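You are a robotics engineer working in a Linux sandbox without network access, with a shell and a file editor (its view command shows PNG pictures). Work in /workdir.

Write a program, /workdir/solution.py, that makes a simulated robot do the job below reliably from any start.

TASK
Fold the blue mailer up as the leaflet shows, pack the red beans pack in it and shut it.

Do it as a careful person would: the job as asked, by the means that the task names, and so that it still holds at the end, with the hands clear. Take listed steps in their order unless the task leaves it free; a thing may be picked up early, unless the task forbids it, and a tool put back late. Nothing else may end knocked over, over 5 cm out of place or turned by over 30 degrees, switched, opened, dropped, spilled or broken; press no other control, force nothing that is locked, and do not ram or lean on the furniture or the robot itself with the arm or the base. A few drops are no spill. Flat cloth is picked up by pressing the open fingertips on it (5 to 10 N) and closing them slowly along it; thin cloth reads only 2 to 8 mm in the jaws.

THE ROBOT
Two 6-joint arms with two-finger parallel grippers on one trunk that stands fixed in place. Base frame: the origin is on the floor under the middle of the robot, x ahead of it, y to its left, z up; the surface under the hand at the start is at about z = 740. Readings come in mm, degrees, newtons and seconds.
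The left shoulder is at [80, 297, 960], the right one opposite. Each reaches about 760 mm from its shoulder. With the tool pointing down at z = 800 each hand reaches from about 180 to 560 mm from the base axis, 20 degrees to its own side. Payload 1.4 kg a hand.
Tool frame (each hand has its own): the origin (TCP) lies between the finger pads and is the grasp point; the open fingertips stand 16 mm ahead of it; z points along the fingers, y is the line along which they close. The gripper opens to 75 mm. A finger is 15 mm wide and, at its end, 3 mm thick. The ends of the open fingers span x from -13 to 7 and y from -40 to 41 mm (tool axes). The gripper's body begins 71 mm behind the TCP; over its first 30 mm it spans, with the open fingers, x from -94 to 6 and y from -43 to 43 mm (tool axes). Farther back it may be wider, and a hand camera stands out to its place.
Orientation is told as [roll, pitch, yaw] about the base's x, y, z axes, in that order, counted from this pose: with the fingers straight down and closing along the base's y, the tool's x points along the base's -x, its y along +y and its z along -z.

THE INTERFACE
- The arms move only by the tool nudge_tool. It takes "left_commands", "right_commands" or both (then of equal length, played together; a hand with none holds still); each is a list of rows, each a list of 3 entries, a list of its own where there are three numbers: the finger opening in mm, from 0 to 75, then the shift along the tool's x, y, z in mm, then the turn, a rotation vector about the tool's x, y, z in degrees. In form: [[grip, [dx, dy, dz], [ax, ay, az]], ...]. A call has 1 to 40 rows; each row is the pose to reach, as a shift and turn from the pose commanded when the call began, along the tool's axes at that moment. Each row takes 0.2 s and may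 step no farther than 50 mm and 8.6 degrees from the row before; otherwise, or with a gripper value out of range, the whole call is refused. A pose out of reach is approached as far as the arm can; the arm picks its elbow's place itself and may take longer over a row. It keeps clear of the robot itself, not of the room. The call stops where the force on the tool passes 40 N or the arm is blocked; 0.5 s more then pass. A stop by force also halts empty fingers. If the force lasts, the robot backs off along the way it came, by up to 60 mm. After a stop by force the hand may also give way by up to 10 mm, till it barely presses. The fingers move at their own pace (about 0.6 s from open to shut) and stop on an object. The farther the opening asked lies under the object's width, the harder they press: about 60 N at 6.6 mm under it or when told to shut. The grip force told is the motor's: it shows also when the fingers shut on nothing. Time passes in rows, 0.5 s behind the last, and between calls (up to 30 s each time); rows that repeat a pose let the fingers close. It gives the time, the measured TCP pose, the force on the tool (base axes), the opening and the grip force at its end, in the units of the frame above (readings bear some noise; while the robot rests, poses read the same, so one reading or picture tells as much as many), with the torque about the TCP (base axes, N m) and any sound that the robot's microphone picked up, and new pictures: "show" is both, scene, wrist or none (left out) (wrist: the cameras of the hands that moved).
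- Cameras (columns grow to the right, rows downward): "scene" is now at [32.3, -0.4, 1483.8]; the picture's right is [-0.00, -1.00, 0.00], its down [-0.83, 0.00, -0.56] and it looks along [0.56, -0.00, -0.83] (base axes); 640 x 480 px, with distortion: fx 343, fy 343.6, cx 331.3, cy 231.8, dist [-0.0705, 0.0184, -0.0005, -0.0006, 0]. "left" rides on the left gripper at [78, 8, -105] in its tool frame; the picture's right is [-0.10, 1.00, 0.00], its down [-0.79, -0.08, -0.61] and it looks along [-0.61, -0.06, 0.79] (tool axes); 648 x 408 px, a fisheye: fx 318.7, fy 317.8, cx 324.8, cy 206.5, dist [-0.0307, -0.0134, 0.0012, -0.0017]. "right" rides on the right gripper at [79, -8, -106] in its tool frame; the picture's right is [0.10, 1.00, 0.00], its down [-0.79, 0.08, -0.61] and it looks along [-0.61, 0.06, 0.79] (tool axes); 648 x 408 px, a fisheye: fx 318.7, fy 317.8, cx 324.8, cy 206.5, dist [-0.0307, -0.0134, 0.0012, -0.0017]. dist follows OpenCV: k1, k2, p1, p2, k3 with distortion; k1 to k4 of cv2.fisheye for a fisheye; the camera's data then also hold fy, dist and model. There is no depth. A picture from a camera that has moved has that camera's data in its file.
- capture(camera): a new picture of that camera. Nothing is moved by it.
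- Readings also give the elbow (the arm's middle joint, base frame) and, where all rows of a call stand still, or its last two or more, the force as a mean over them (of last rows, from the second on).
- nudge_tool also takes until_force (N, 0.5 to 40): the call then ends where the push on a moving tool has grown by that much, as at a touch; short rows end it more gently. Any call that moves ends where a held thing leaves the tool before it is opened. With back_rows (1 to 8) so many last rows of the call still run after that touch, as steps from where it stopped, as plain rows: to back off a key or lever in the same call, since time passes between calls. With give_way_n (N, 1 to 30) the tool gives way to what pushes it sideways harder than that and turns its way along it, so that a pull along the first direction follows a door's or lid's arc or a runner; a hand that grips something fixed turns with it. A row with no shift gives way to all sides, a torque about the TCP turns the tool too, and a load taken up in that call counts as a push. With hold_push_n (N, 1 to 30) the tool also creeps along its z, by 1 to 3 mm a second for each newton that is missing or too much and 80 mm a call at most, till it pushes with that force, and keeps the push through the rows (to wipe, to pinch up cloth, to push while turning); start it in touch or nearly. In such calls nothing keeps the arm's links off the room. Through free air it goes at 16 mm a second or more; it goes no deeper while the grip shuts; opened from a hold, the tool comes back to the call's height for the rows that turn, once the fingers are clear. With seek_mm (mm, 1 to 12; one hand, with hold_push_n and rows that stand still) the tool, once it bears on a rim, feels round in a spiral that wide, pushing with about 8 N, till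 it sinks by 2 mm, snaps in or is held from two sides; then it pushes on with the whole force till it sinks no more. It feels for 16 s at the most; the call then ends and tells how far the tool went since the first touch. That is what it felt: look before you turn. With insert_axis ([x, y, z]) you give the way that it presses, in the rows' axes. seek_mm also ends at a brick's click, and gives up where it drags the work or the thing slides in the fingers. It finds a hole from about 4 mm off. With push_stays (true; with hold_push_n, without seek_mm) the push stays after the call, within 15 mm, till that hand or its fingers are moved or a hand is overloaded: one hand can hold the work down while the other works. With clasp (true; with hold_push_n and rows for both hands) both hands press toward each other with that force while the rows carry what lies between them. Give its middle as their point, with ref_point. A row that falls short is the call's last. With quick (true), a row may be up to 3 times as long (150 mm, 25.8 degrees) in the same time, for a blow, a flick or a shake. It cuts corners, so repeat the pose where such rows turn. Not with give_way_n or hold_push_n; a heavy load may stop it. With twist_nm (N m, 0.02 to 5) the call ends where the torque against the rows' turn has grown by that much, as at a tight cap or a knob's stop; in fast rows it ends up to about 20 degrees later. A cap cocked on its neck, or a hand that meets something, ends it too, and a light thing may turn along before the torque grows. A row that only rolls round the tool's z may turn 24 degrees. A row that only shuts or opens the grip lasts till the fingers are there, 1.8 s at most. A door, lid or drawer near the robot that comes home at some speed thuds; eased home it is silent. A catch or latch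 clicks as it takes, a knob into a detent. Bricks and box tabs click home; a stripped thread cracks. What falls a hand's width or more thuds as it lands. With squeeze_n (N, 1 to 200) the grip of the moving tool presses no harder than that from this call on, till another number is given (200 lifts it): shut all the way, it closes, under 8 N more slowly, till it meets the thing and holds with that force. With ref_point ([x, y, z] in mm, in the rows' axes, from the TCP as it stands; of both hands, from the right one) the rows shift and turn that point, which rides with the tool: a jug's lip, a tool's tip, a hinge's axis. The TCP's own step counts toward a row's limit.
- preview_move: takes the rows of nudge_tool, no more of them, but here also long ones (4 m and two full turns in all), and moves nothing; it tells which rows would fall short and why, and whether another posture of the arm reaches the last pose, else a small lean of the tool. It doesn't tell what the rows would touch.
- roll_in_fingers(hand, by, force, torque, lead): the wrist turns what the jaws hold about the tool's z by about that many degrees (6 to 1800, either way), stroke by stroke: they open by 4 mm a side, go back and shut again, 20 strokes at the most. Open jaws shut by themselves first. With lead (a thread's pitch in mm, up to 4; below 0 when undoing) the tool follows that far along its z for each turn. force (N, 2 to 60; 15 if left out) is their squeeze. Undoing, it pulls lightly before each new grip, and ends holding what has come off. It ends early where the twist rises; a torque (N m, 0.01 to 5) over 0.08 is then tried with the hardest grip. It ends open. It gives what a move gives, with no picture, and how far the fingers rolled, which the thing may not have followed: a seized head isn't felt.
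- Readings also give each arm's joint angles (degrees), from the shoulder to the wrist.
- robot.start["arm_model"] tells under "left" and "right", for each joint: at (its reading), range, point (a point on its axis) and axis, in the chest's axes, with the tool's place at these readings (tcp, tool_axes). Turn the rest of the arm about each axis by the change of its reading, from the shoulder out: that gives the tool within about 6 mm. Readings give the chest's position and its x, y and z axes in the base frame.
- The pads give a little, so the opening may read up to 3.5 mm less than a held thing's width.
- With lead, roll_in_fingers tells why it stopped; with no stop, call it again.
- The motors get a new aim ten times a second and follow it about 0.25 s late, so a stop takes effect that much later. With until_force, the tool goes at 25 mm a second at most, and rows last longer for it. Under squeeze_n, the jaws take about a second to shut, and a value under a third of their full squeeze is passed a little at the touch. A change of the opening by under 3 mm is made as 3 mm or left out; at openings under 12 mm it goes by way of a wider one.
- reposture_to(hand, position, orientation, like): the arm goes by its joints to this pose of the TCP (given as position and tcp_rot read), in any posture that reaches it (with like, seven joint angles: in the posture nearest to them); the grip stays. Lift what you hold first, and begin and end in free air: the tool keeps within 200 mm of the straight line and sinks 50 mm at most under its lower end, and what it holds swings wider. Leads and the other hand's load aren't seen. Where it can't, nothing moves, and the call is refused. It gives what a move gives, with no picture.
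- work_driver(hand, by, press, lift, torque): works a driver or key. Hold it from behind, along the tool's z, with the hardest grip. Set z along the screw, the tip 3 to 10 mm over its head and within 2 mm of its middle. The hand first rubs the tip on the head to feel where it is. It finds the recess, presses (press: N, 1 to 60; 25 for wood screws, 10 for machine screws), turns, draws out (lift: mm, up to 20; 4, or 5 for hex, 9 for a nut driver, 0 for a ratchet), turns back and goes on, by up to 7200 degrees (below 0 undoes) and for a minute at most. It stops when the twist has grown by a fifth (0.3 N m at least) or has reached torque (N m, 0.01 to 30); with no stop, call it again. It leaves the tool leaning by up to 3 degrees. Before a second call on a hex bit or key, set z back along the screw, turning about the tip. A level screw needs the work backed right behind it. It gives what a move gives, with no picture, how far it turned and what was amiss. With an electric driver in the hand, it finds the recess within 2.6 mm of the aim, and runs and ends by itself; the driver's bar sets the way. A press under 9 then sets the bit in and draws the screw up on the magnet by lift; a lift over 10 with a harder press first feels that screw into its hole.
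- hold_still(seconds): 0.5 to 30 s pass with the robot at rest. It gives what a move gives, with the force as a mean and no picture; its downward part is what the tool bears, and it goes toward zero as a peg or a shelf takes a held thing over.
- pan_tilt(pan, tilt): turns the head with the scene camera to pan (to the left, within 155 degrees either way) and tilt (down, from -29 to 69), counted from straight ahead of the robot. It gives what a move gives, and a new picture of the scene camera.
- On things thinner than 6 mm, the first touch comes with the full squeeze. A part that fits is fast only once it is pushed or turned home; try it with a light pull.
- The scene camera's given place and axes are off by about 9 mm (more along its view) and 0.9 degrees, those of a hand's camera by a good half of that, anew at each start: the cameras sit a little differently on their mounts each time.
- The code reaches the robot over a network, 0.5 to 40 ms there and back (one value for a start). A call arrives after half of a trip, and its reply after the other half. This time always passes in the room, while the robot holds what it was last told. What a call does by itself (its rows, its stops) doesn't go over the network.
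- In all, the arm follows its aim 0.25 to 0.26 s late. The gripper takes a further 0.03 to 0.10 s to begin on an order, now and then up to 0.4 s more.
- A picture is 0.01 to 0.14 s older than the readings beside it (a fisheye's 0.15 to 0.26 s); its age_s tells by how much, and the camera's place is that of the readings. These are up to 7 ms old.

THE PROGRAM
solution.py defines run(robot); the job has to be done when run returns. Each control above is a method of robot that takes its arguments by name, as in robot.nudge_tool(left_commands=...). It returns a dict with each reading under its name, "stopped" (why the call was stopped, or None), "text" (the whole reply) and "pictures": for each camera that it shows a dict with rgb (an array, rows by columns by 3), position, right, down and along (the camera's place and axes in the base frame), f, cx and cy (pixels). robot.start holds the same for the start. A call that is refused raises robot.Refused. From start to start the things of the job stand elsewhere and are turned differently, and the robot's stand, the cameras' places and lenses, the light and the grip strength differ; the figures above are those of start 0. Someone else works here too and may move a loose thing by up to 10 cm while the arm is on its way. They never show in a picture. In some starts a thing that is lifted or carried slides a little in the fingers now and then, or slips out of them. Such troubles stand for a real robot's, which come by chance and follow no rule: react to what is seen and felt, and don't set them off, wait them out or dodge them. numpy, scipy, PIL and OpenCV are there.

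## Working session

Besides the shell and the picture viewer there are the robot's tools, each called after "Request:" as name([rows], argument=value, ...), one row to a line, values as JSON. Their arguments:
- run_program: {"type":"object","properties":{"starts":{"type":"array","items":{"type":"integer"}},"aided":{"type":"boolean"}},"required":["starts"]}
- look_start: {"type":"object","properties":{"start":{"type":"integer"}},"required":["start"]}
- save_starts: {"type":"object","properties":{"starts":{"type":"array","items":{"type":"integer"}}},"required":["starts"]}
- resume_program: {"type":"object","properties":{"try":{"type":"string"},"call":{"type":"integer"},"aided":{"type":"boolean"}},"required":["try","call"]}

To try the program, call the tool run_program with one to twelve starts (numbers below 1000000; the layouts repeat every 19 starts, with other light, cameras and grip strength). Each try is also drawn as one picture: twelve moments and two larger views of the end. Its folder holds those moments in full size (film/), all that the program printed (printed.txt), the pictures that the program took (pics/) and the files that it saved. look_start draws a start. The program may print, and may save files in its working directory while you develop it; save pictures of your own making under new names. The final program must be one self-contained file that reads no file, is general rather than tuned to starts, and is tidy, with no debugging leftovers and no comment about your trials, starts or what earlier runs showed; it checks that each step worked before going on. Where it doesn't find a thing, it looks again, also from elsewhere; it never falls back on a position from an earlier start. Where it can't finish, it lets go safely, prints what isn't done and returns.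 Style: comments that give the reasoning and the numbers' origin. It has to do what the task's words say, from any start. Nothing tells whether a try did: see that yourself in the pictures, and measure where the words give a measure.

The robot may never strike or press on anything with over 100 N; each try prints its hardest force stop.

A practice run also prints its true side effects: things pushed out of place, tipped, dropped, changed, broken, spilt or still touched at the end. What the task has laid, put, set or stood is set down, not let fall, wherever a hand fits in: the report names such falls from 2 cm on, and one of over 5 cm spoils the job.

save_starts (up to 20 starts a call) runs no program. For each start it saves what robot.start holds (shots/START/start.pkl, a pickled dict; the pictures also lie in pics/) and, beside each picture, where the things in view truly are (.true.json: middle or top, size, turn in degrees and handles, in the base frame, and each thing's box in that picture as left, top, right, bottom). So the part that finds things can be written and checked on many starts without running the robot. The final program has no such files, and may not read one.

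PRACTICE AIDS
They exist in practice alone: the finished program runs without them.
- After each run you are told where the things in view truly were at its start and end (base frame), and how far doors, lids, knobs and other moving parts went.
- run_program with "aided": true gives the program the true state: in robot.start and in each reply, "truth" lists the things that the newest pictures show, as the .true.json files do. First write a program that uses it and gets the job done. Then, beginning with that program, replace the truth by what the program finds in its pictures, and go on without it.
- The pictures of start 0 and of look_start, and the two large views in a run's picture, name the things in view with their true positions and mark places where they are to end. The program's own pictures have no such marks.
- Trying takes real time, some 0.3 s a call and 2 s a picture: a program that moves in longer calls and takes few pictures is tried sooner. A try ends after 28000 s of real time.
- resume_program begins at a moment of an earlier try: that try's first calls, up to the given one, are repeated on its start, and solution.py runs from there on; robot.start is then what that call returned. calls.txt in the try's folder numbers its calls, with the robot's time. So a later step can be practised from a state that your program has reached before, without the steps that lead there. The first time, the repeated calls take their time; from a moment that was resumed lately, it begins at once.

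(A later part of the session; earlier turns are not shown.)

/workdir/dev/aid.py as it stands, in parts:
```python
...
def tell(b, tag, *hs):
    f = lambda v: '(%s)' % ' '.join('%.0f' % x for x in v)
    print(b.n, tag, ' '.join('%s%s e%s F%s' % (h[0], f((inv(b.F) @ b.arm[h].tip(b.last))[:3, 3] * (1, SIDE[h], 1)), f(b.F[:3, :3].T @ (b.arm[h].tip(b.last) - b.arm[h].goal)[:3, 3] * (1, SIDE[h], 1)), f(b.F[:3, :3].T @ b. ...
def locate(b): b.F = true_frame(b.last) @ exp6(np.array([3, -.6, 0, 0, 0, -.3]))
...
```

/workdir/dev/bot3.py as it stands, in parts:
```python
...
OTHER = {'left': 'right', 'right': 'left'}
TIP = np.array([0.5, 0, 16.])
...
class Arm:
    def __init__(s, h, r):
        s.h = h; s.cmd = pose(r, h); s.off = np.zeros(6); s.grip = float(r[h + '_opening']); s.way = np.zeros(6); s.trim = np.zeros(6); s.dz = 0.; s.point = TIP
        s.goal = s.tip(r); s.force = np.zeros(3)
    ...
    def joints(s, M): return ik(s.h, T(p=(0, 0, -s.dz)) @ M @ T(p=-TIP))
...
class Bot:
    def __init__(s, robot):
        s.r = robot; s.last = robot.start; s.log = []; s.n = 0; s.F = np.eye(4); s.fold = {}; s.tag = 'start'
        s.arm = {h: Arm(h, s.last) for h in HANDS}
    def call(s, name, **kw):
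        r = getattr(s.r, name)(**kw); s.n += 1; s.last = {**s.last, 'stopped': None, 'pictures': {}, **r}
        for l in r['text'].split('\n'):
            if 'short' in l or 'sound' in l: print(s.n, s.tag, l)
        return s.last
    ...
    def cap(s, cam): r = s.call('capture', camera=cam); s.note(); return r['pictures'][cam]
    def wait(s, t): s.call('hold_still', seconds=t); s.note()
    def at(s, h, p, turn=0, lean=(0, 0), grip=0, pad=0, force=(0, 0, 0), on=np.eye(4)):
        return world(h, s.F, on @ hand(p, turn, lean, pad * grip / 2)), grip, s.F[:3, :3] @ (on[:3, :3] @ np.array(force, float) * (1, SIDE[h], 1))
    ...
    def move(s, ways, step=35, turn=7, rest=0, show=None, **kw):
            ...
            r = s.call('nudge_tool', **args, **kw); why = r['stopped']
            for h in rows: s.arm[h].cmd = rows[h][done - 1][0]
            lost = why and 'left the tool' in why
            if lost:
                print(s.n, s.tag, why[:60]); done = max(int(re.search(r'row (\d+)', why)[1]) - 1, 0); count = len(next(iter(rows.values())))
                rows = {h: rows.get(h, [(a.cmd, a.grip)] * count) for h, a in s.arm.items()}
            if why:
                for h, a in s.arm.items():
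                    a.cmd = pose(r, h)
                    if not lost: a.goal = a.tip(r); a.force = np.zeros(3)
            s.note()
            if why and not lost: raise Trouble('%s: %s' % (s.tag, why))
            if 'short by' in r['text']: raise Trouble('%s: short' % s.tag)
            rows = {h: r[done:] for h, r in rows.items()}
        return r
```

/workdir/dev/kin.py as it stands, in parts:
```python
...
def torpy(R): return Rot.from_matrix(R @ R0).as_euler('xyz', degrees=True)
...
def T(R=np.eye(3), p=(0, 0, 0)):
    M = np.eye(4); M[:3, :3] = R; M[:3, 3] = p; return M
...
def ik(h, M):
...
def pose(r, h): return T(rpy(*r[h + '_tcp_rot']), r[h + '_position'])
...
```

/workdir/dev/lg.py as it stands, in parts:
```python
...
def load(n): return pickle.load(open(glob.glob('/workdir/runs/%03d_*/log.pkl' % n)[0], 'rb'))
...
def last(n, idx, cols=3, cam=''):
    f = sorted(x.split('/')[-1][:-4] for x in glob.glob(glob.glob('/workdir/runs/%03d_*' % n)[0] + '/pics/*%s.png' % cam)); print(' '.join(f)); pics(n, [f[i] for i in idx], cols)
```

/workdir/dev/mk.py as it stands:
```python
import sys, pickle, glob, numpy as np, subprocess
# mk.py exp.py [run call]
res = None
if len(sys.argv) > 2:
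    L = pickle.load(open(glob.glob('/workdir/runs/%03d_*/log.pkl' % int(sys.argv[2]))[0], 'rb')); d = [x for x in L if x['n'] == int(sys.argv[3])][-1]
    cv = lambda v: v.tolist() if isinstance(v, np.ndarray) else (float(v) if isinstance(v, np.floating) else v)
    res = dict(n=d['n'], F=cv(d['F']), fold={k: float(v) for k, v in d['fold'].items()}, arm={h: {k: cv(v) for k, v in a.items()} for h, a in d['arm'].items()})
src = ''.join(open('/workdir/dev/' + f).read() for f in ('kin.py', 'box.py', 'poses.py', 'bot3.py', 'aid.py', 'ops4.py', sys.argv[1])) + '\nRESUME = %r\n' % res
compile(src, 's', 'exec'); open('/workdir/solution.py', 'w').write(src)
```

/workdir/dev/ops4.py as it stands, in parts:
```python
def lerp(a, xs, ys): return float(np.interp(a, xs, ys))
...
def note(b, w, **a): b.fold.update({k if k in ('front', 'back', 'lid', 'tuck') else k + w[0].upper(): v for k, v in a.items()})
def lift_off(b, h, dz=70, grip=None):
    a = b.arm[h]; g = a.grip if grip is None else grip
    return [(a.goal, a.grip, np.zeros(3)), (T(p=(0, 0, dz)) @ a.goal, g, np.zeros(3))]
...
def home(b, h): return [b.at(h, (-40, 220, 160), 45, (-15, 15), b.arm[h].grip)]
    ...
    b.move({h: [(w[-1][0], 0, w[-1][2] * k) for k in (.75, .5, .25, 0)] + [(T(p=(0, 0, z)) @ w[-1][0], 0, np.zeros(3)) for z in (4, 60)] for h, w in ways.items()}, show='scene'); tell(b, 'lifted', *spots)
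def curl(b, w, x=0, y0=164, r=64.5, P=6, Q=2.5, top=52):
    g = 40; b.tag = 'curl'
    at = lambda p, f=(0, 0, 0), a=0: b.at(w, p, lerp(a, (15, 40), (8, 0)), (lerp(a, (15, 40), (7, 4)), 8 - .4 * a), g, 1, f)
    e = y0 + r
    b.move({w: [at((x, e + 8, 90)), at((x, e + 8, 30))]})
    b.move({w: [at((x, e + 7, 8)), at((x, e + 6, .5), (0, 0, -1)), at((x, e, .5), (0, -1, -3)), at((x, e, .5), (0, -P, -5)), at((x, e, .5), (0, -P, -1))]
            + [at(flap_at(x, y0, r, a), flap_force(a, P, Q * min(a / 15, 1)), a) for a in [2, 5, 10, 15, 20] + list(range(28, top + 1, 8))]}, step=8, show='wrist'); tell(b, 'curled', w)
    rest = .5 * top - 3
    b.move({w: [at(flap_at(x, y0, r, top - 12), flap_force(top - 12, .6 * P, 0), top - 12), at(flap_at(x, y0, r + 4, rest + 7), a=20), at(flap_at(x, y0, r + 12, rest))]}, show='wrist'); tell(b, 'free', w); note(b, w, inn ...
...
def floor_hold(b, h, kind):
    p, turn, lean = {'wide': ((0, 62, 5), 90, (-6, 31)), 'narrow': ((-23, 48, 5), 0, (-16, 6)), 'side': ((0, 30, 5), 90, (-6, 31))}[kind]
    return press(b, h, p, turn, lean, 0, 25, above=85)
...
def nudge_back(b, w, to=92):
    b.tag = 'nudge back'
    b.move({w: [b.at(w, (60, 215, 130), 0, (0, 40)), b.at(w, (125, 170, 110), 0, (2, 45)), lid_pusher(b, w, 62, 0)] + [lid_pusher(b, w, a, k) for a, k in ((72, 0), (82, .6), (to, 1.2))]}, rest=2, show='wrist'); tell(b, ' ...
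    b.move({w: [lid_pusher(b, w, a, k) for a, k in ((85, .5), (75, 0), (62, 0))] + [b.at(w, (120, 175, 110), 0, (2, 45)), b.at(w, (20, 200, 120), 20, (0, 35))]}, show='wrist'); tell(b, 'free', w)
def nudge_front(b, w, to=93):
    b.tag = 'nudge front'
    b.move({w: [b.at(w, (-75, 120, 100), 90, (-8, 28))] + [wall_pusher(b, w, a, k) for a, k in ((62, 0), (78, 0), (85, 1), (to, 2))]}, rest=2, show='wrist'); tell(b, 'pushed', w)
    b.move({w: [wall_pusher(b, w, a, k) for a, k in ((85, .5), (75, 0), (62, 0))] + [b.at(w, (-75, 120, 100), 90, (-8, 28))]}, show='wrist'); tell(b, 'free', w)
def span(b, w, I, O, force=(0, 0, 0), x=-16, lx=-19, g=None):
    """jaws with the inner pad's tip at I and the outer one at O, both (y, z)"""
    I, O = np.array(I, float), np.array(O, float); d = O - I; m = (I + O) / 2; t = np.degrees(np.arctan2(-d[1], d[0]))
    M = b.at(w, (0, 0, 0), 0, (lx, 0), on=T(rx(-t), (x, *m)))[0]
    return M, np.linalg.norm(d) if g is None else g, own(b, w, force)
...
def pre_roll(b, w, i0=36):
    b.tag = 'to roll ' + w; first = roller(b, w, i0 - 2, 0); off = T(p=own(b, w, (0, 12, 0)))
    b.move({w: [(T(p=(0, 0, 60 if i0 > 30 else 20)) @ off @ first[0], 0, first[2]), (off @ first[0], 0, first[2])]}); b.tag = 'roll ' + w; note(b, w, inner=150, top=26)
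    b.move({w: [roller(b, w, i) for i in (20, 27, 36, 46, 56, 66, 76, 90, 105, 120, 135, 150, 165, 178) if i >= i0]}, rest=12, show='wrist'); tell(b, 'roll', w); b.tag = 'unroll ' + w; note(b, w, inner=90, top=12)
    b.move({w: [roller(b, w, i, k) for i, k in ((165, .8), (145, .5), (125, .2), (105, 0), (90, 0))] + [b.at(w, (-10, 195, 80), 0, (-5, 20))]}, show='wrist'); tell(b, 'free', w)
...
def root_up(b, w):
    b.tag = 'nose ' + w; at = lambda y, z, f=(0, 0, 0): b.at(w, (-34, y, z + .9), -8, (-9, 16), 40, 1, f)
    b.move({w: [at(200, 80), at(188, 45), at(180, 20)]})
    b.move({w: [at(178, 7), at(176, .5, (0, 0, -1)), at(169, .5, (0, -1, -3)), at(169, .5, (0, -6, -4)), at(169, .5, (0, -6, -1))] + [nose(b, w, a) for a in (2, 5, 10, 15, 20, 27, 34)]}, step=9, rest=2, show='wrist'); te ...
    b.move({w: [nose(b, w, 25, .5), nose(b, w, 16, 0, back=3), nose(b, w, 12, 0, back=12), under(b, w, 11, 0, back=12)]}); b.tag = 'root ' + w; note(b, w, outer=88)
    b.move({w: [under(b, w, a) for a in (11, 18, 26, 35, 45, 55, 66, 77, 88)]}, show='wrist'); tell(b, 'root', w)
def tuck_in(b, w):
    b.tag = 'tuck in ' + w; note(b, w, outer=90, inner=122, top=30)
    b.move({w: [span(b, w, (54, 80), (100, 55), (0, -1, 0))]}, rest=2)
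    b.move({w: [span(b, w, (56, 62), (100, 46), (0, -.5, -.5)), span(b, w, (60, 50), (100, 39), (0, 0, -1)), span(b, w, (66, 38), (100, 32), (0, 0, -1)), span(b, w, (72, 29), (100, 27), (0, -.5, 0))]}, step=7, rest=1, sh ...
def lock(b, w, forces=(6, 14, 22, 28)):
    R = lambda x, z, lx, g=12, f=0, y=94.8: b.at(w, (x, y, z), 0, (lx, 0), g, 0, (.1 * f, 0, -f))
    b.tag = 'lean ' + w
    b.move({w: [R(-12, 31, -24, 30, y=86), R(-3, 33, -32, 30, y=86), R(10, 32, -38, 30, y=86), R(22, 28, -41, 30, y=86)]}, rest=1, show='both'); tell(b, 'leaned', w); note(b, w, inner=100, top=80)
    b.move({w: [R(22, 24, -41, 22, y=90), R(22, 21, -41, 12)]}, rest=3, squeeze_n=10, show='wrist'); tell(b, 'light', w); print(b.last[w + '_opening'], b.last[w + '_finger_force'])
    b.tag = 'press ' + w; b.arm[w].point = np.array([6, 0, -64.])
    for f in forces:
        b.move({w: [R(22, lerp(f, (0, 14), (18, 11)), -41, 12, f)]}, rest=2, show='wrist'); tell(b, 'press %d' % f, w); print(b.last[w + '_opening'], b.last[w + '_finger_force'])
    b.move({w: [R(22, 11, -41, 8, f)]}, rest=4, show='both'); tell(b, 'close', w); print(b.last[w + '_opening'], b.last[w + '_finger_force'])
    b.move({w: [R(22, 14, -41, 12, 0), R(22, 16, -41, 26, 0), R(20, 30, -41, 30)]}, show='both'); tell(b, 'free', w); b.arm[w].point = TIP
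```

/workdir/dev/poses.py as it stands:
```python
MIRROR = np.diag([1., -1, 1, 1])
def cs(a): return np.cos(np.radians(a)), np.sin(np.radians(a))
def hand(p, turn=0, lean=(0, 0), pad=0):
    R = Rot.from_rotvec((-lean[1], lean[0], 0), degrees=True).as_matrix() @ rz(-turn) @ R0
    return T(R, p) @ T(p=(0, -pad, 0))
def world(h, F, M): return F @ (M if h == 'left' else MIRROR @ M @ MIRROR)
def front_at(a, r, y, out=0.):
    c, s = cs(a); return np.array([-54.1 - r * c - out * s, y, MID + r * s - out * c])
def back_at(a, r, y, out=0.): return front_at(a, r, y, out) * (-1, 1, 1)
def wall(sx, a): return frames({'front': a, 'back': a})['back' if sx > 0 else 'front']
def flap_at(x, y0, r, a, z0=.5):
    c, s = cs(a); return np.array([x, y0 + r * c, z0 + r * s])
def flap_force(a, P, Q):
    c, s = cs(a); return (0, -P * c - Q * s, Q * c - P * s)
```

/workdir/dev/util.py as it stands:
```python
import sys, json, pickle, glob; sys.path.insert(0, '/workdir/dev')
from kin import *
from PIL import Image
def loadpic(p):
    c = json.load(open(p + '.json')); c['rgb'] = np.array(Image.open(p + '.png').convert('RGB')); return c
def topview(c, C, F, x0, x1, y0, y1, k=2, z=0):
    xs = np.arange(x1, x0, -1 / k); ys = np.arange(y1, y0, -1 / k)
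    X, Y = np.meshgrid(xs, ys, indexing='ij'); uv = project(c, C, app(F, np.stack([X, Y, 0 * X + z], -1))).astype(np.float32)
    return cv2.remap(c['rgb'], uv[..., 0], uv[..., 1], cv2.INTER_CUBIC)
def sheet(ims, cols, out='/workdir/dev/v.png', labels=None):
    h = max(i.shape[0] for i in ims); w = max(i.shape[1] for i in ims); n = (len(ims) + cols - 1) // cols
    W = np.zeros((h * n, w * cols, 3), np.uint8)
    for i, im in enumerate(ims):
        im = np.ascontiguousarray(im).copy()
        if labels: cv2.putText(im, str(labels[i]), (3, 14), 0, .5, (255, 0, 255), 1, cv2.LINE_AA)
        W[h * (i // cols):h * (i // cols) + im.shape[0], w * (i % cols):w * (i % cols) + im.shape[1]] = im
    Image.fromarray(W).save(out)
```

View /workdir/dev/v.png

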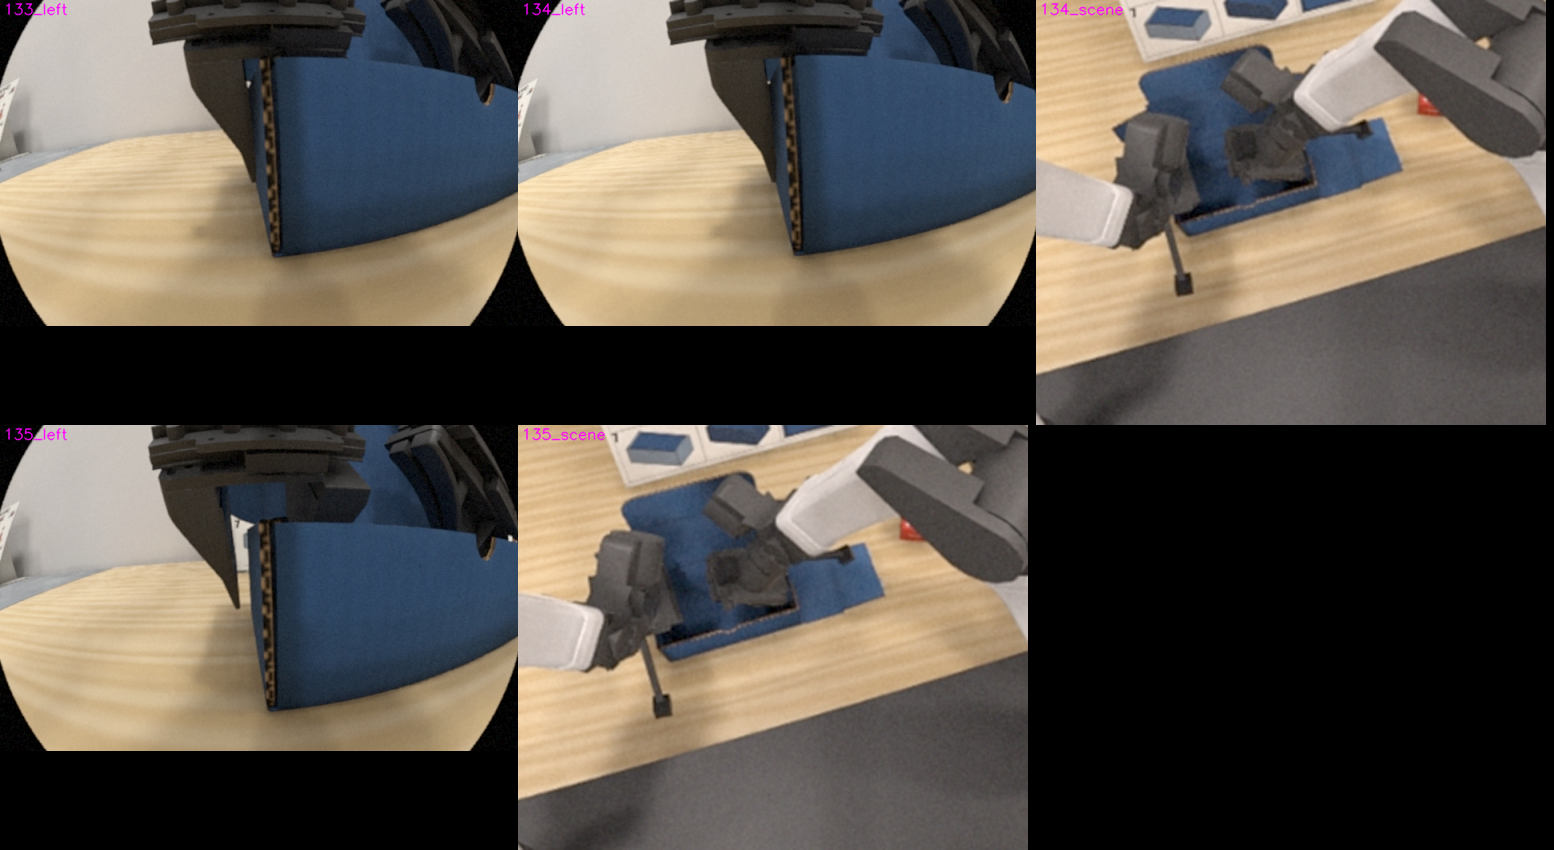

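```bash
cd /workdir/dev
python3 - <<'EOF'
s=open('bot3.py').read()
s=s.replace("{**s.last, 'stopped': None, 'pictures': {}, **r}","{**s.last, 'stopped': None, 'pictures': {}, **r}; s.clicks += str(r.get('heard')).count('click')").replace("'sound' in l","'heard' in l").replace("s.tag = 'start'","s.tag = 'start'; s.clicks = 0")
open('bot3.py','w').write(s)
s=open('ops4.py').read()
a=s.index('def tuck_in')
s=s[:a]+'''def tuck_in(b, w):
    b.tag = 'tuck in ' + w; note(b, w, outer=90, inner=134, top=18); S = lambda I, O, f, x=20, lx=-41: span(b, w, I, O, f, x, lx)
    b.move({w: [S((54, 80), (100, 55), (0, -1, 0), -16, -19), S((54, 82), (100, 54), (1, -1, 0), -4, -33), S((54, 82), (100, 54), (1, -1, 0))]}, rest=1); tell(b, 'leaned', w)
    b.move({w: [S((56, 62), (100, 46), (0, -.5, -.5)), S((60, 50), (100, 39), (0, 0, -1)), S((66, 38), (100, 32), (0, 0, -1.5)), S((72, 27), (100, 25), (0, -.5, -1.5))]}, step=7, rest=1, show='wrist'); tell(b, 'in', w)
def lock(b, w):
    R = lambda z, g, f: b.at(w, (20, 94.8, z), 0, (-41, 0), g, 0, (.2 * f, 0, -f)); b.clicks = 0
    def say(t): tell(b, t, w); print('   ', b.last[w + '_opening'], b.last[w + '_finger_force'])
    b.tag = 'press ' + w; note(b, w, inner=100, top=80)
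    b.move({w: [R(21, 12, 1)]}, rest=3, squeeze_n=12, show='wrist'); say('light')
    b.arm[w].point = np.array([6, 0, -64.])
    b.move({w: [R(14, 12, 10), R(11, 12, 16)]}, rest=1, show='wrist'); say('palm')
    for f in (20, 26, 31, 33):
        for g in (0, 12):
            if b.clicks < 2: b.move({w: [R(11, g, f)]}, rest=5 if g == 0 else 2, squeeze_n=6, show='wrist'); say('press %d %d' % (f, g))
    b.move({w: [R(14, 12, 0), R(16, 26, 0)]}); b.arm[w].point = TIP; b.tag = 'leave ' + w
    b.move({w: [R(30, 30, 0), b.at(w, (5, 95, 80), 0, (-35, 0), 30)]}, show='both'); tell(b, 'free', w)
def side(b, w):
    h = OTHER[w]; b.tag = 'hold ' + w
    b.move({h: floor_hold(b, h, 'side')})
    if w == 'right': curl(b, w)
    pre_roll(b, w, 36 if w == 'left' else 20)
    if w == 'left':
        b.move({w: [b.at(w, (-10, 210, 110), 0, (-5, 25))]}); note(b, w, front=86, back=87)
        nudge_back(b, w); nudge_front(b, w); b.move({w: [b.at(w, (-40, 200, 110), 30, (-8, 25))]})
    root_up(b, w); tuck_in(b, w); lock(b, w); note(b, w, inner=98, top=81); b.tag = 'home ' + w
    b.move({w: [b.at(w, (-20, 160, 120), 10, (-25, 10), 30)] + home(b, w), h: lift_off(b, h, 85) + home(b, h)}, show='scene'); tell(b, 'home', w)
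'''
s=s.replace("    b.move({w: [(T(p=(0, 0, 60 if i0 > 30 else 20)) @ off @ first[0], 0, first[2]), (off @ first[0], 0, first[2])]})","    b.move({w: [(T(p=(0, 0, 60 if i0 > 30 else 20)) @ off @ first[0], 0, first[2])]}, rest=2); b.move({w: [(off @ first[0], 0, first[2])]})")
open('ops4.py','w').write(s)
EOF
cat > e26.py <<'EOF'
def work(b):
    w, h = 'left', 'right'; locate(b); b.tag = 'leave'; note(b, w, front=87, back=87, inner=98, top=81); b.arm[w].point = TIP
    b.move({w: [b.at(w, (5, 95, 80), 0, (-35, 0), 30)]})
    b.move({w: [b.at(w, (-20, 160, 120), 10, (-25, 10), 30)] + home(b, w), h: lift_off(b, h, 85) + home(b, h)}, show='scene'); tell(b, 'home', w)
    locate(b); side(b, 'right')
EOF
python3 mk.py e26.py 55 106 && python3 dry.py | grep -v "^ "
```

```text
real 0
sim time 65
leave l n21 J37: 
leave r n19 J47: plate/front 3@0
hold right l n17 J47: j5/tuck 1@9, plate/front 3@10
curl r n34 J27: plate/wingR -15@28, base/wingR -10@28, motor/wingR -5@28, tip/innerR -2@13
to roll right r n5 J47: 
roll right r n15 J42: tip/innerR -1@14, base/wingR 2@12, tip/outerR 3@14
unroll right r n9 J42: fing/innerR -8@1, base/innerR -5@0, tip/innerR -4@3, base/wingR 2@1
nose right r n21 J43: fing/innerR -4@7, tip/innerR -3@20, tip/topR -1@12, base/innerR 0@7, base/wingR 1@13, plate/wingR 2@13, tip/fearR 3@19
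back right r n7 J35: fing/innerR -7@2, tip/innerR -1@4, tip/topR 1@1, base/wingR 4@2
root right r n9 J35: tip/outerR -0@8, tip/innerR 1@2, tip/topR 1@2, tip/fearR 4@8, base/wingR 5@8, tip/other 16@8, fing/other 16@8
tuck in right r n15 J37: tip/innerR -2@14, tip/outerR -1@3, fing/outerR 1@14, tip/fearR 2@3, tip/bearR 2@7, base/outerR 3@14, base/topR 3@14
press right r n27 J53: base/topR -5@7, fing/topR -5@7, fing/outerR -5@7, base/outerR -5@7, base/innerR -5@7, fing/innerR -5@7, tip/outerR -5@7
leave right r n3 J53: 
home right r n19 J47: 
home right l n19 J43: j5/tuck 2@0, plate/front 3@0
```

```bash
cd /workdir/dev && python3 - <<'EOF'
s=open('ops4.py').read()
s=s.replace("def curl(b, w, x=0, y0=164, r=64.5, P=6, Q=2.5, top=52):","def curl(b, w, x=0, turn=(8, 0), lx=(7, 4), y0=164, r=64.5, P=6, Q=2.5, top=52):")
s=s.replace("lerp(a, (15, 40), (8, 0)), (lerp(a, (15, 40), (7, 4)), 8 - .4 * a)","lerp(a, (15, 40), turn), (lerp(a, (15, 40), lx), 8 - .4 * a)")
s=s.replace("if w == 'right': curl(b, w)","if w == 'right': curl(b, w, -30, (-8, -8), (-9, -14))")
s=s.replace("'side': ((0, 30, 5), 90, (-6, 31))","'side': ((2, 28, 5), 90, (-9, 31))")
open('ops4.py','w').write(s)
EOF
python3 mk.py e26.py 55 106 && python3 dry.py | grep -E "^(curl|hold)"
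```

```text
hold right l n17 J47: plate/front 2@10
curl r n36 J48: tip/innerR -2@14, base/wingR 2@29, plate/wingR 4@30
```

Request:
resume_program(try="055_start18", call=106, aided=true)

```text
start 18: the program ran to its end; ended at 323 s after 29 calls; force stops 0; side effects: none; picture: runs/056_start18/film.png
truly, at the start (base frame, mm): blue mailer middle [321.0, 96.0, 741.0], turned -74.0 degrees; red beans pack middle [412.0, -306.0, 758.0], turned -111.0 degrees; blue mailer inside top [325.0, 97.0, 743.0], turned -74.0 degrees; carrying knob middle [332.0, -491.0, 755.0], turned -90.0 degrees; blue mailer left outer wall middle [287.0, 221.0, 741.0], turned to -0.0 degrees (shut 90.0, open 0.0); toothpick cup middle [352.0, -571.0, 774.0], turned -90.0 degrees; blue mailer front wall middle [239.0, 73.0, 741.0], turned to 0.0 degrees (shut 90.0, open 0.0); blue mailer left front ear middle [209.0, 188.0, 741.0], turned to -0.0 degrees (shut 90.0, open 0.0); blue mailer back wall middle [404.0, 119.0, 741.0], turned to -0.0 degrees (shut 90.0, open 0.0); blue mailer left back ear middle [371.0, 233.0, 741.0], turned to 0.0 degrees (shut 90.0, open 0.0); blue mailer left wall top middle [277.0, 255.0, 741.0], turned to 0.0 degrees (shut 90.0, open 0.0); cayenne shaker middle [422.0, -501.0, 774.0], turned -90.0 degrees; blue mailer left inner wall middle [268.0, 288.0, 741.0], turned to 0.0 degrees (shut 90.0, open 0.0); blue mailer right outer wall middle [356.0, -29.0, 741.0], turned to -0.0 degrees (shut 90.0, open 0.0); blue mailer lid middle [485.0, 141.0, 741.0], turned to -0.0 degrees (shut 90.0, open 0.0); blue mailer left lid wing middle [455.0, 247.0, 741.0], turned to 0.0 degrees (shut 90.0, open 0.0)
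truly, at the end (base frame, mm): blue mailer middle [373.0, 55.0, 741.0], turned -89.0 degrees; red beans pack middle [412.0, -306.0, 758.0], turned -111.0 degrees; blue mailer inside top [377.0, 55.0, 743.0], turned -89.0 degrees; blue mailer left lid wing middle [429.0, 166.0, 857.0], turned to 0.1 degrees (shut 90.0, open 0.0); blue mailer right lid wing middle [432.0, -55.0, 857.0], turned to 0.1 degrees (shut 90.0, open 0.0); blue mailer left wall top middle [371.0, 150.0, 805.0], turned to 80.7 degrees (shut 90.0, open 0.0); blue mailer right inner wall middle [377.0, -144.0, 742.0], turned to 0.1 degrees (shut 90.0, open 0.0); blue mailer right wall top middle [376.0, -110.0, 742.0], turned to 0.0 degrees (shut 90.0, open 0.0); blue mailer right front ear middle [345.0, -43.0, 771.0], turned to 83.6 degrees (shut 90.0, open 0.0); blue mailer left front ear middle [342.0, 149.0, 771.0], turned to 89.5 degrees (shut 90.0, open 0.0); blue mailer left outer wall middle [371.0, 153.0, 773.0], turned to 89.6 degrees (shut 90.0, open 0.0); blue mailer left inner wall middle [371.0, 146.0, 775.0], turned to 98.6 degrees (shut 90.0, open 0.0); blue mailer right outer wall middle [375.0, -75.0, 742.0], turned to 0.0 degrees (shut 90.0, open 0.0); blue mailer right back ear middle [406.0, -41.0, 772.0], turned to 85.9 degrees (shut 90.0, open 0.0); blue mailer tuck flap middle [435.0, 56.0, 937.0], turned to -1.3 degrees (shut 90.0, open 0.0); blue mailer lid middle [431.0, 56.0, 857.0], turned to -1.5 degrees (shut 90.0, open 0.0)
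truly, parts that move: blue mailer left outer wall turns from 90 (shut) to 0 (open) degrees: -0 at the start, -0 to 90.4 on the way, 89.6 at the end; blue mailer front wall turns from 90 (shut) to 0 (open) degrees: 0 at the start, 0 to 92.5 on the way, 91.2 at the end; blue mailer left front ear turns from 90 (shut) to 0 (open) degrees: -0 at the start, -0 to 90 on the way, 89.5 at the end; blue mailer back wall turns from 90 (shut) to 0 (open) degrees: -0 at the start, -0 to 89.8 on the way, 88.9 at the end; blue mailer left back ear turns from 90 (shut) to 0 (open) degrees: 0 at the start, 0 to 90.6 on the way, 89.5 at the end; blue mailer left wall top turns from 90 (shut) to 0 (open) degrees: 0 at the start, 0 to 80.8 on the way, 80.7 at the end; blue mailer left inner wall turns from 90 (shut) to 0 (open) degrees: 0 at the start, 0 to 154.2 on the way, 98.6 at the end; blue mailer right outer wall turns from 90 (shut) to 0 (open) degrees: -0 at the start, -0 to 0.4 on the way, 0 at the end
108 home l(-38 221 159) e(2 1 -1) F(0 -1 -2) | M(372 55 741)1 t0 lbe=90 lfe=90 liw=98 low=90 lwt=81 rbe=91 rfe=87 tf=-1 
111 curled r(-26 155 38) e(1 -29 -9) F(-5 4 1) | bw=88 fw=88 l=-1 
112 free r(-35 222 30) e(-7 7 -4) F(2 -2 -1) | 
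115 roll r(-29 137 2) e(-13 13 -7) F(-3 5 14) | rwt=2 
116 free r(-17 200 74) e(-7 5 -6) F(-5 1 -1) | 
118 lifted r(-39 111 59) e(-8 -17 4) F(2 -1 -0) | rwt=0 
120 root r(-22 67 64) e(-6 -1 -6) F(-3 4 1) | fw=91 rfe=81 
121 leaned r(17 79 64) e(-3 2 -4) F(1 -0 2) | rfe=87 
122 in r(8 93 12) e(-12 7 -14) F(-1 2 -0) | 
123 light r(10 104 9) e(-10 9 -12) F(-1 1 0) | rbe=83 rfe=85 
    12.9 0.0
124 palm r(9 105 5) e(-11 11 -6) F(-7 1 21) | 
    12.7 0.1
125 press 20 0 r(10 102 4) e(-10 8 -7) F(-9 2 24) | 
    4.4 4.5
126 press 20 12 r(11 105 5) e(-9 10 -6) F(-10 2 24) | 
    12.3 0.1
127 press 26 0 r(10 102 2) e(-10 7 -9) F(-9 1 26) | bw=89 rbe=86 rfe=86 
    3.2 7.5
128 press 26 12 r(11 106 2) e(-9 11 -9) F(-8 2 27) | rbe=84 
    12.7 2.8
129 press 31 0 r(10 106 -1) e(-10 11 -12) F(-9 1 31) | rbe=83 
    8.4 4.1
130 press 31 12 r(10 107 -1) e(-10 12 -12) F(-9 1 31) | rfe=84 
    12.0 0.1
131 press 33 0 r(10 103 -2) e(-10 8 -13) F(-10 0 32) | M(373 55 741)1 t0 l=-2 rbe=86 rfe=86 
    3.2 7.5
132 press 33 12 r(10 107 -1) e(-10 12 -12) F(-8 1 31) | rfe=83 
    12.7 2.4
134 free r(-0 100 72) e(-5 5 -8) F(-1 1 -2) | 
135 home r(-42 222 158) e(-2 2 -2) F(1 -2 -1) | 
real 161
```

```bash
cd /workdir/dev && python3 -c "
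from lg import *
np.set_printoptions(precision=2)
for n,h in ((56,'right'),(55,'left')):
  for d in load(n):
    a=d['arm'][h]
    if np.linalg.norm(a['force'])<1.6: print(n,d['n'],d['tag'][:10],'q',joints(d,h).round(),'q-c',ik(h,pose(d,h))-ik(h,a['cmd']),'way',a['way'].round(1))
"; cd /workdir/dev; python3 -c "
from lg import *
last(56,[2,3,4],3,cam='right')"
```

```text
56 108 leave q [ 26.   0. 119.  42.  86. -18.] q-c [ 1.03  1.85 -1.44  1.11  0.92 -0.18] way [-1. -1.  1.  1.  1.  1.]
56 109 hold right q [ 26.   0. 119.  42.  86. -18.] q-c [ 0.82  1.66 -1.27  1.24  0.91 -0.01] way [-1. -1.  1.  1.  1.  1.]
56 110 curl q [ 20.  24. 123.  23.  89.  28.] q-c [ 0.42  0.08 -0.57  1.77  0.94 -0.28] way [-1.   1.   1.  -1.   0.9  1. ]
56 112 curl q [ 20.  24. 123.  23.  89.  28.] q-c [ 0.13  1.08 -0.21  1.57  1.61  0.18] way [-1. -1.  1. -1. -1. -1.]
56 113 to roll ri q [  5.  31. 121.  22.  64.   7.] q-c [-0.09 -0.57  0.98  0.62  1.99 -0.37] way [-1.  1. -1.  1. -1. -1.]
56 114 to roll ri q [  5.  34. 122.  18.  64.   6.] q-c [-0.19 -0.76  0.08  1.75  2.04 -0.37] way [-1.  1.  1. -1. -1. -1.]
56 116 unroll rig q [ 17.  24. 113.  34.  75.  18.] q-c [ 0.31 -0.04  0.96  0.58  0.84  0.21] way [-1.  1. -1.  1.  1. -1.]
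56 117 nose right q [ 25.  27. 123.  17.  82.  34.] q-c [-0.27  0.04 -0.41  1.89  0.55 -0.49] way [ 1.  1.  1. -1.  1.  1.]
56 119 back right q [ 16.  28. 140. -22.  57.  35.] q-c [-0.2  -1.08  0.08  2.9   0.2  -0.86] way [-1.  1.  1. -1. -1.  1.]
56 120 root right q [ 38.  23. 121.   6.  84.  44.] q-c [-0.01  0.02  1.22  0.43  0.23 -0.27] way [ 1.  1. -1.  1.  1.  1.]
56 121 tuck in ri q [ 38.  22. 138. -29.  96.  48.] q-c [-0.2  -0.22  0.15  1.83 -0.24 -0.59] way [ 1.  1.  1. -1.  1.  1.]
56 122 tuck in ri q [ 47.  32. 123.  -6. 116.  40.] q-c [-0.16  0.06  1.11  0.23 -0.47  0.11] way [ 1.  1. -1.  1.  1. -1.]
56 123 press righ q [ 47.  33. 121.  -3. 120.  39.] q-c [-0.1   0.2   0.49  1.38 -0.21  0.23] way [ 1.  1. -1.  1.  1. -1.]
56 133 press righ q [ 48.  34. 122.  -6. 122.  38.] q-c [ 0.12  1.58  0.56  0.33  1.2  -0.07] way [ 1.  -1.  -0.2  1.   1.  -1. ]
56 134 leave righ q [ 47.  24. 116.  16. 116.  41.] q-c [ 0.37  1.57  0.79  0.48  0.84 -0.49] way [-1. -1. -1.  1. -1.  1.]
56 135 home right q [ 26.   1. 119.  42.  85. -19.] q-c [ 0.64  1.88 -0.48  1.32  1.41  0.21] way [-1. -1. -1.  1. -1. -1.]
55 82 hold q [  2.  -6. 125.  46.  75. -40.] q-c [ 0.17  0.43  0.73 -0.3   0.31  0.28] way [-1. -1. -1.  1. -1. -1.]
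55 83 to roll le q [-14.  32. 120.  29.  58. -12.] q-c [ 0.27 -1.    0.26 -0.2   0.42 -0.4 ] way [-1.  1.  1. -1. -1.  1.]
55 85 unroll lef q [ -2.  22. 116.  39.  69.  -0.] q-c [-0.27 -0.23  0.6  -0.58 -0.49  0.15] way [ 1.  1. -1.  1.  1. -1.]
55 86 unroll lef q [ -8.  20. 112.  47.  64.  -5.] q-c [ 0.06  0.53  1.32 -1.12  0.55  0.44] way [-1. -1. -1.  1. -1. -1.]
55 87 nudge back q [ 5. 44. 82. 55. 44.  6.] q-c [-0.42  0.55 -0.57 -2.64  0.42 -0.35] way [ 1. -1.  1. -1. -1.  1.]
55 88 nudge back q [ -8.  30.  96.  60.  54. -28.] q-c [ 0.01  1.01 -0.77  0.59 -0.48  0.2 ] way [-1. -1.  1. -1.  1. -1.]
55 90 nudge fron q [ 20.  -7. 142.  26.  66. -64.] q-c [ 0.02  0.55  1.39 -1.34  0.37  0.09] way [-1. -1. -1.  1. -1. -1.]
55 91 nudge fron q [ -3.   8. 125.  41.  64. -30.] q-c [ 0.08 -0.45  0.78 -0.43  0.29 -0.66] way [-1.  1. -1.  1. -1.  1.]
55 92 nose left q [  5.  22. 130.  18.  74.  16.] q-c [-0.31 -0.63 -0.3   0.19 -0.4  -0.5 ] way [ 1.  1.  1. -1.  1.  1.]
55 94 back left q [ -7.  27. 139.  -6.  45.  11.] q-c [ 0.35 -0.34 -0.44  0.39  0.59  0.14] way [-1.  1.  1. -1. -1. -1.]
55 95 root left q [ 19.  13. 134.   7.  74.  29.] q-c [-0.7  -1.02  1.24  0.08  0.67 -0.86] way [ 1.  1. -1.  1.  1.  1.]
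55 96 tuck in le q [ 16.  14. 136.   4.  70.  27.] q-c [ 0.05 -0.66 -0.36  1.07  1.78 -0.1 ] way [-1.  1.  1. -1. -1. -1.]
55 97 tuck in le q [ 28.  22. 127.  13.  96.  29.] q-c [-0.09 -0.86  0.7   0.12  0.85 -0.29] way [ 1.  1. -1.  1.  1.  1.]
55 98 lean left q [ 33.  22. 139. -14. 110.  27.] q-c [ 0.36 -0.55 -0.07  1.81 -0.99  0.22] way [-1.  1.  1. -1.  1. -1.]
55 99 lean left q [ 31.  23. 141. -18. 109.  26.] q-c [ 0.49 -0.82 -0.08  1.12 -0.41  0.13] way [-1.  1.  1. -1. -1. -1.]
55 106 press left q [ 31.  20. 141. -16. 109.  26.] q-c [-0.45  0.55  0.55 -0.44 -0.79 -0.24] way [ 0.4 -1.   0.2  1.  -0.2  0.2]
143_right 144_right 148_right 149_right 151_right 154_right 156_right 157_right 158_right 159_right 160_right 161_right 163_right 164_right 165_right 166_right 167_right 169_right
```

View /workdir/dev/v.png

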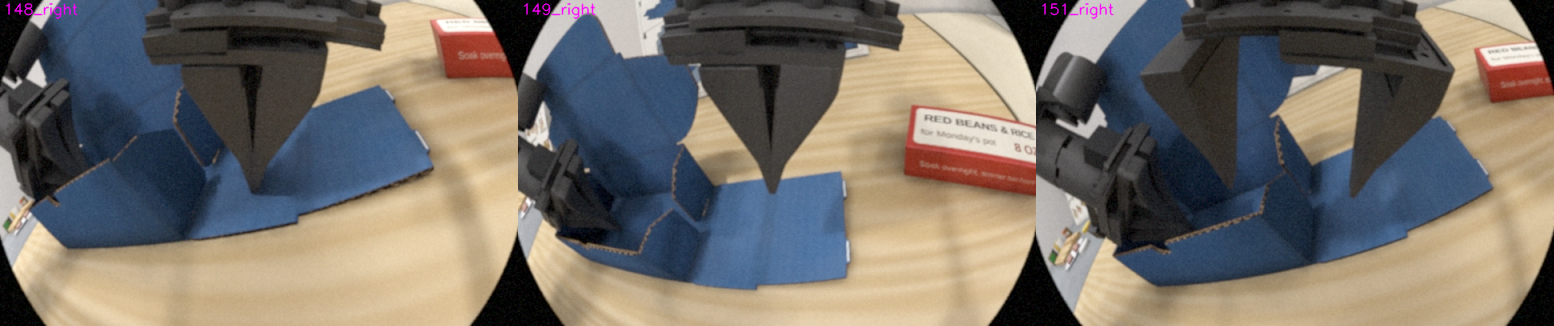

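```bash
cd /workdir/dev
python3 - <<'EOF'
s=open('bot3.py').read()
s=s.replace("s.point = TIP","s.point = TIP; s.sure = True")
s=s.replace("                    a.cmd = pose(r, h)\n","                    a.cmd = pose(r, h); a.sure = False\n")
s=s.replace("    def wait(s, t)","""    def sync(s):
        for h, a in s.arm.items():
            if not a.sure: s.call('reposture_to', hand=h, position=a.cmd[:3, 3].tolist(), orientation=torpy(a.cmd[:3, :3]).tolist()); a.sure = True; s.note()
    def wait(s, t)""")
open('bot3.py','w').write(s)
s=open('ops4.py').read()
s=s.replace("def curl(b, w, x=0, turn=(8, 0), lx=(7, 4), y0=164, r=64.5, P=6, Q=2.5, top=52):\n    g = 40;","def curl(b, w, x=-4, turn=(8, 0), lx=(7, 0), y0=164, r=64.5, P=6, Q=2.5, top=52):\n    g = 28;")
s=s.replace("8 - .4 * a), g, 1, f)","11 - .3 * a), g, 1, f)").replace("curl(b, w, -30, (-8, -8), (-9, -14))","curl(b, w)")
s=s.replace("show='scene'); tell(b, 'home', w)\n","show='scene'); tell(b, 'home', w); b.sync()\n")
open('ops4.py','w').write(s)
EOF
cat > e26.py <<'EOF'
def work(b):
    for a in b.arm.values(): a.sure = False
    b.sync(); locate(b); side(b, 'right')
EOF
python3 mk.py e26.py 56 108 && python3 dry.py | grep -E "^(curl|hold)"
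```

```text
hold right l n17 J47: plate/front 2@10
curl r n34 J31: plate/wingR -5@29, tip/innerR -2@13, base/wingR 3@29
```

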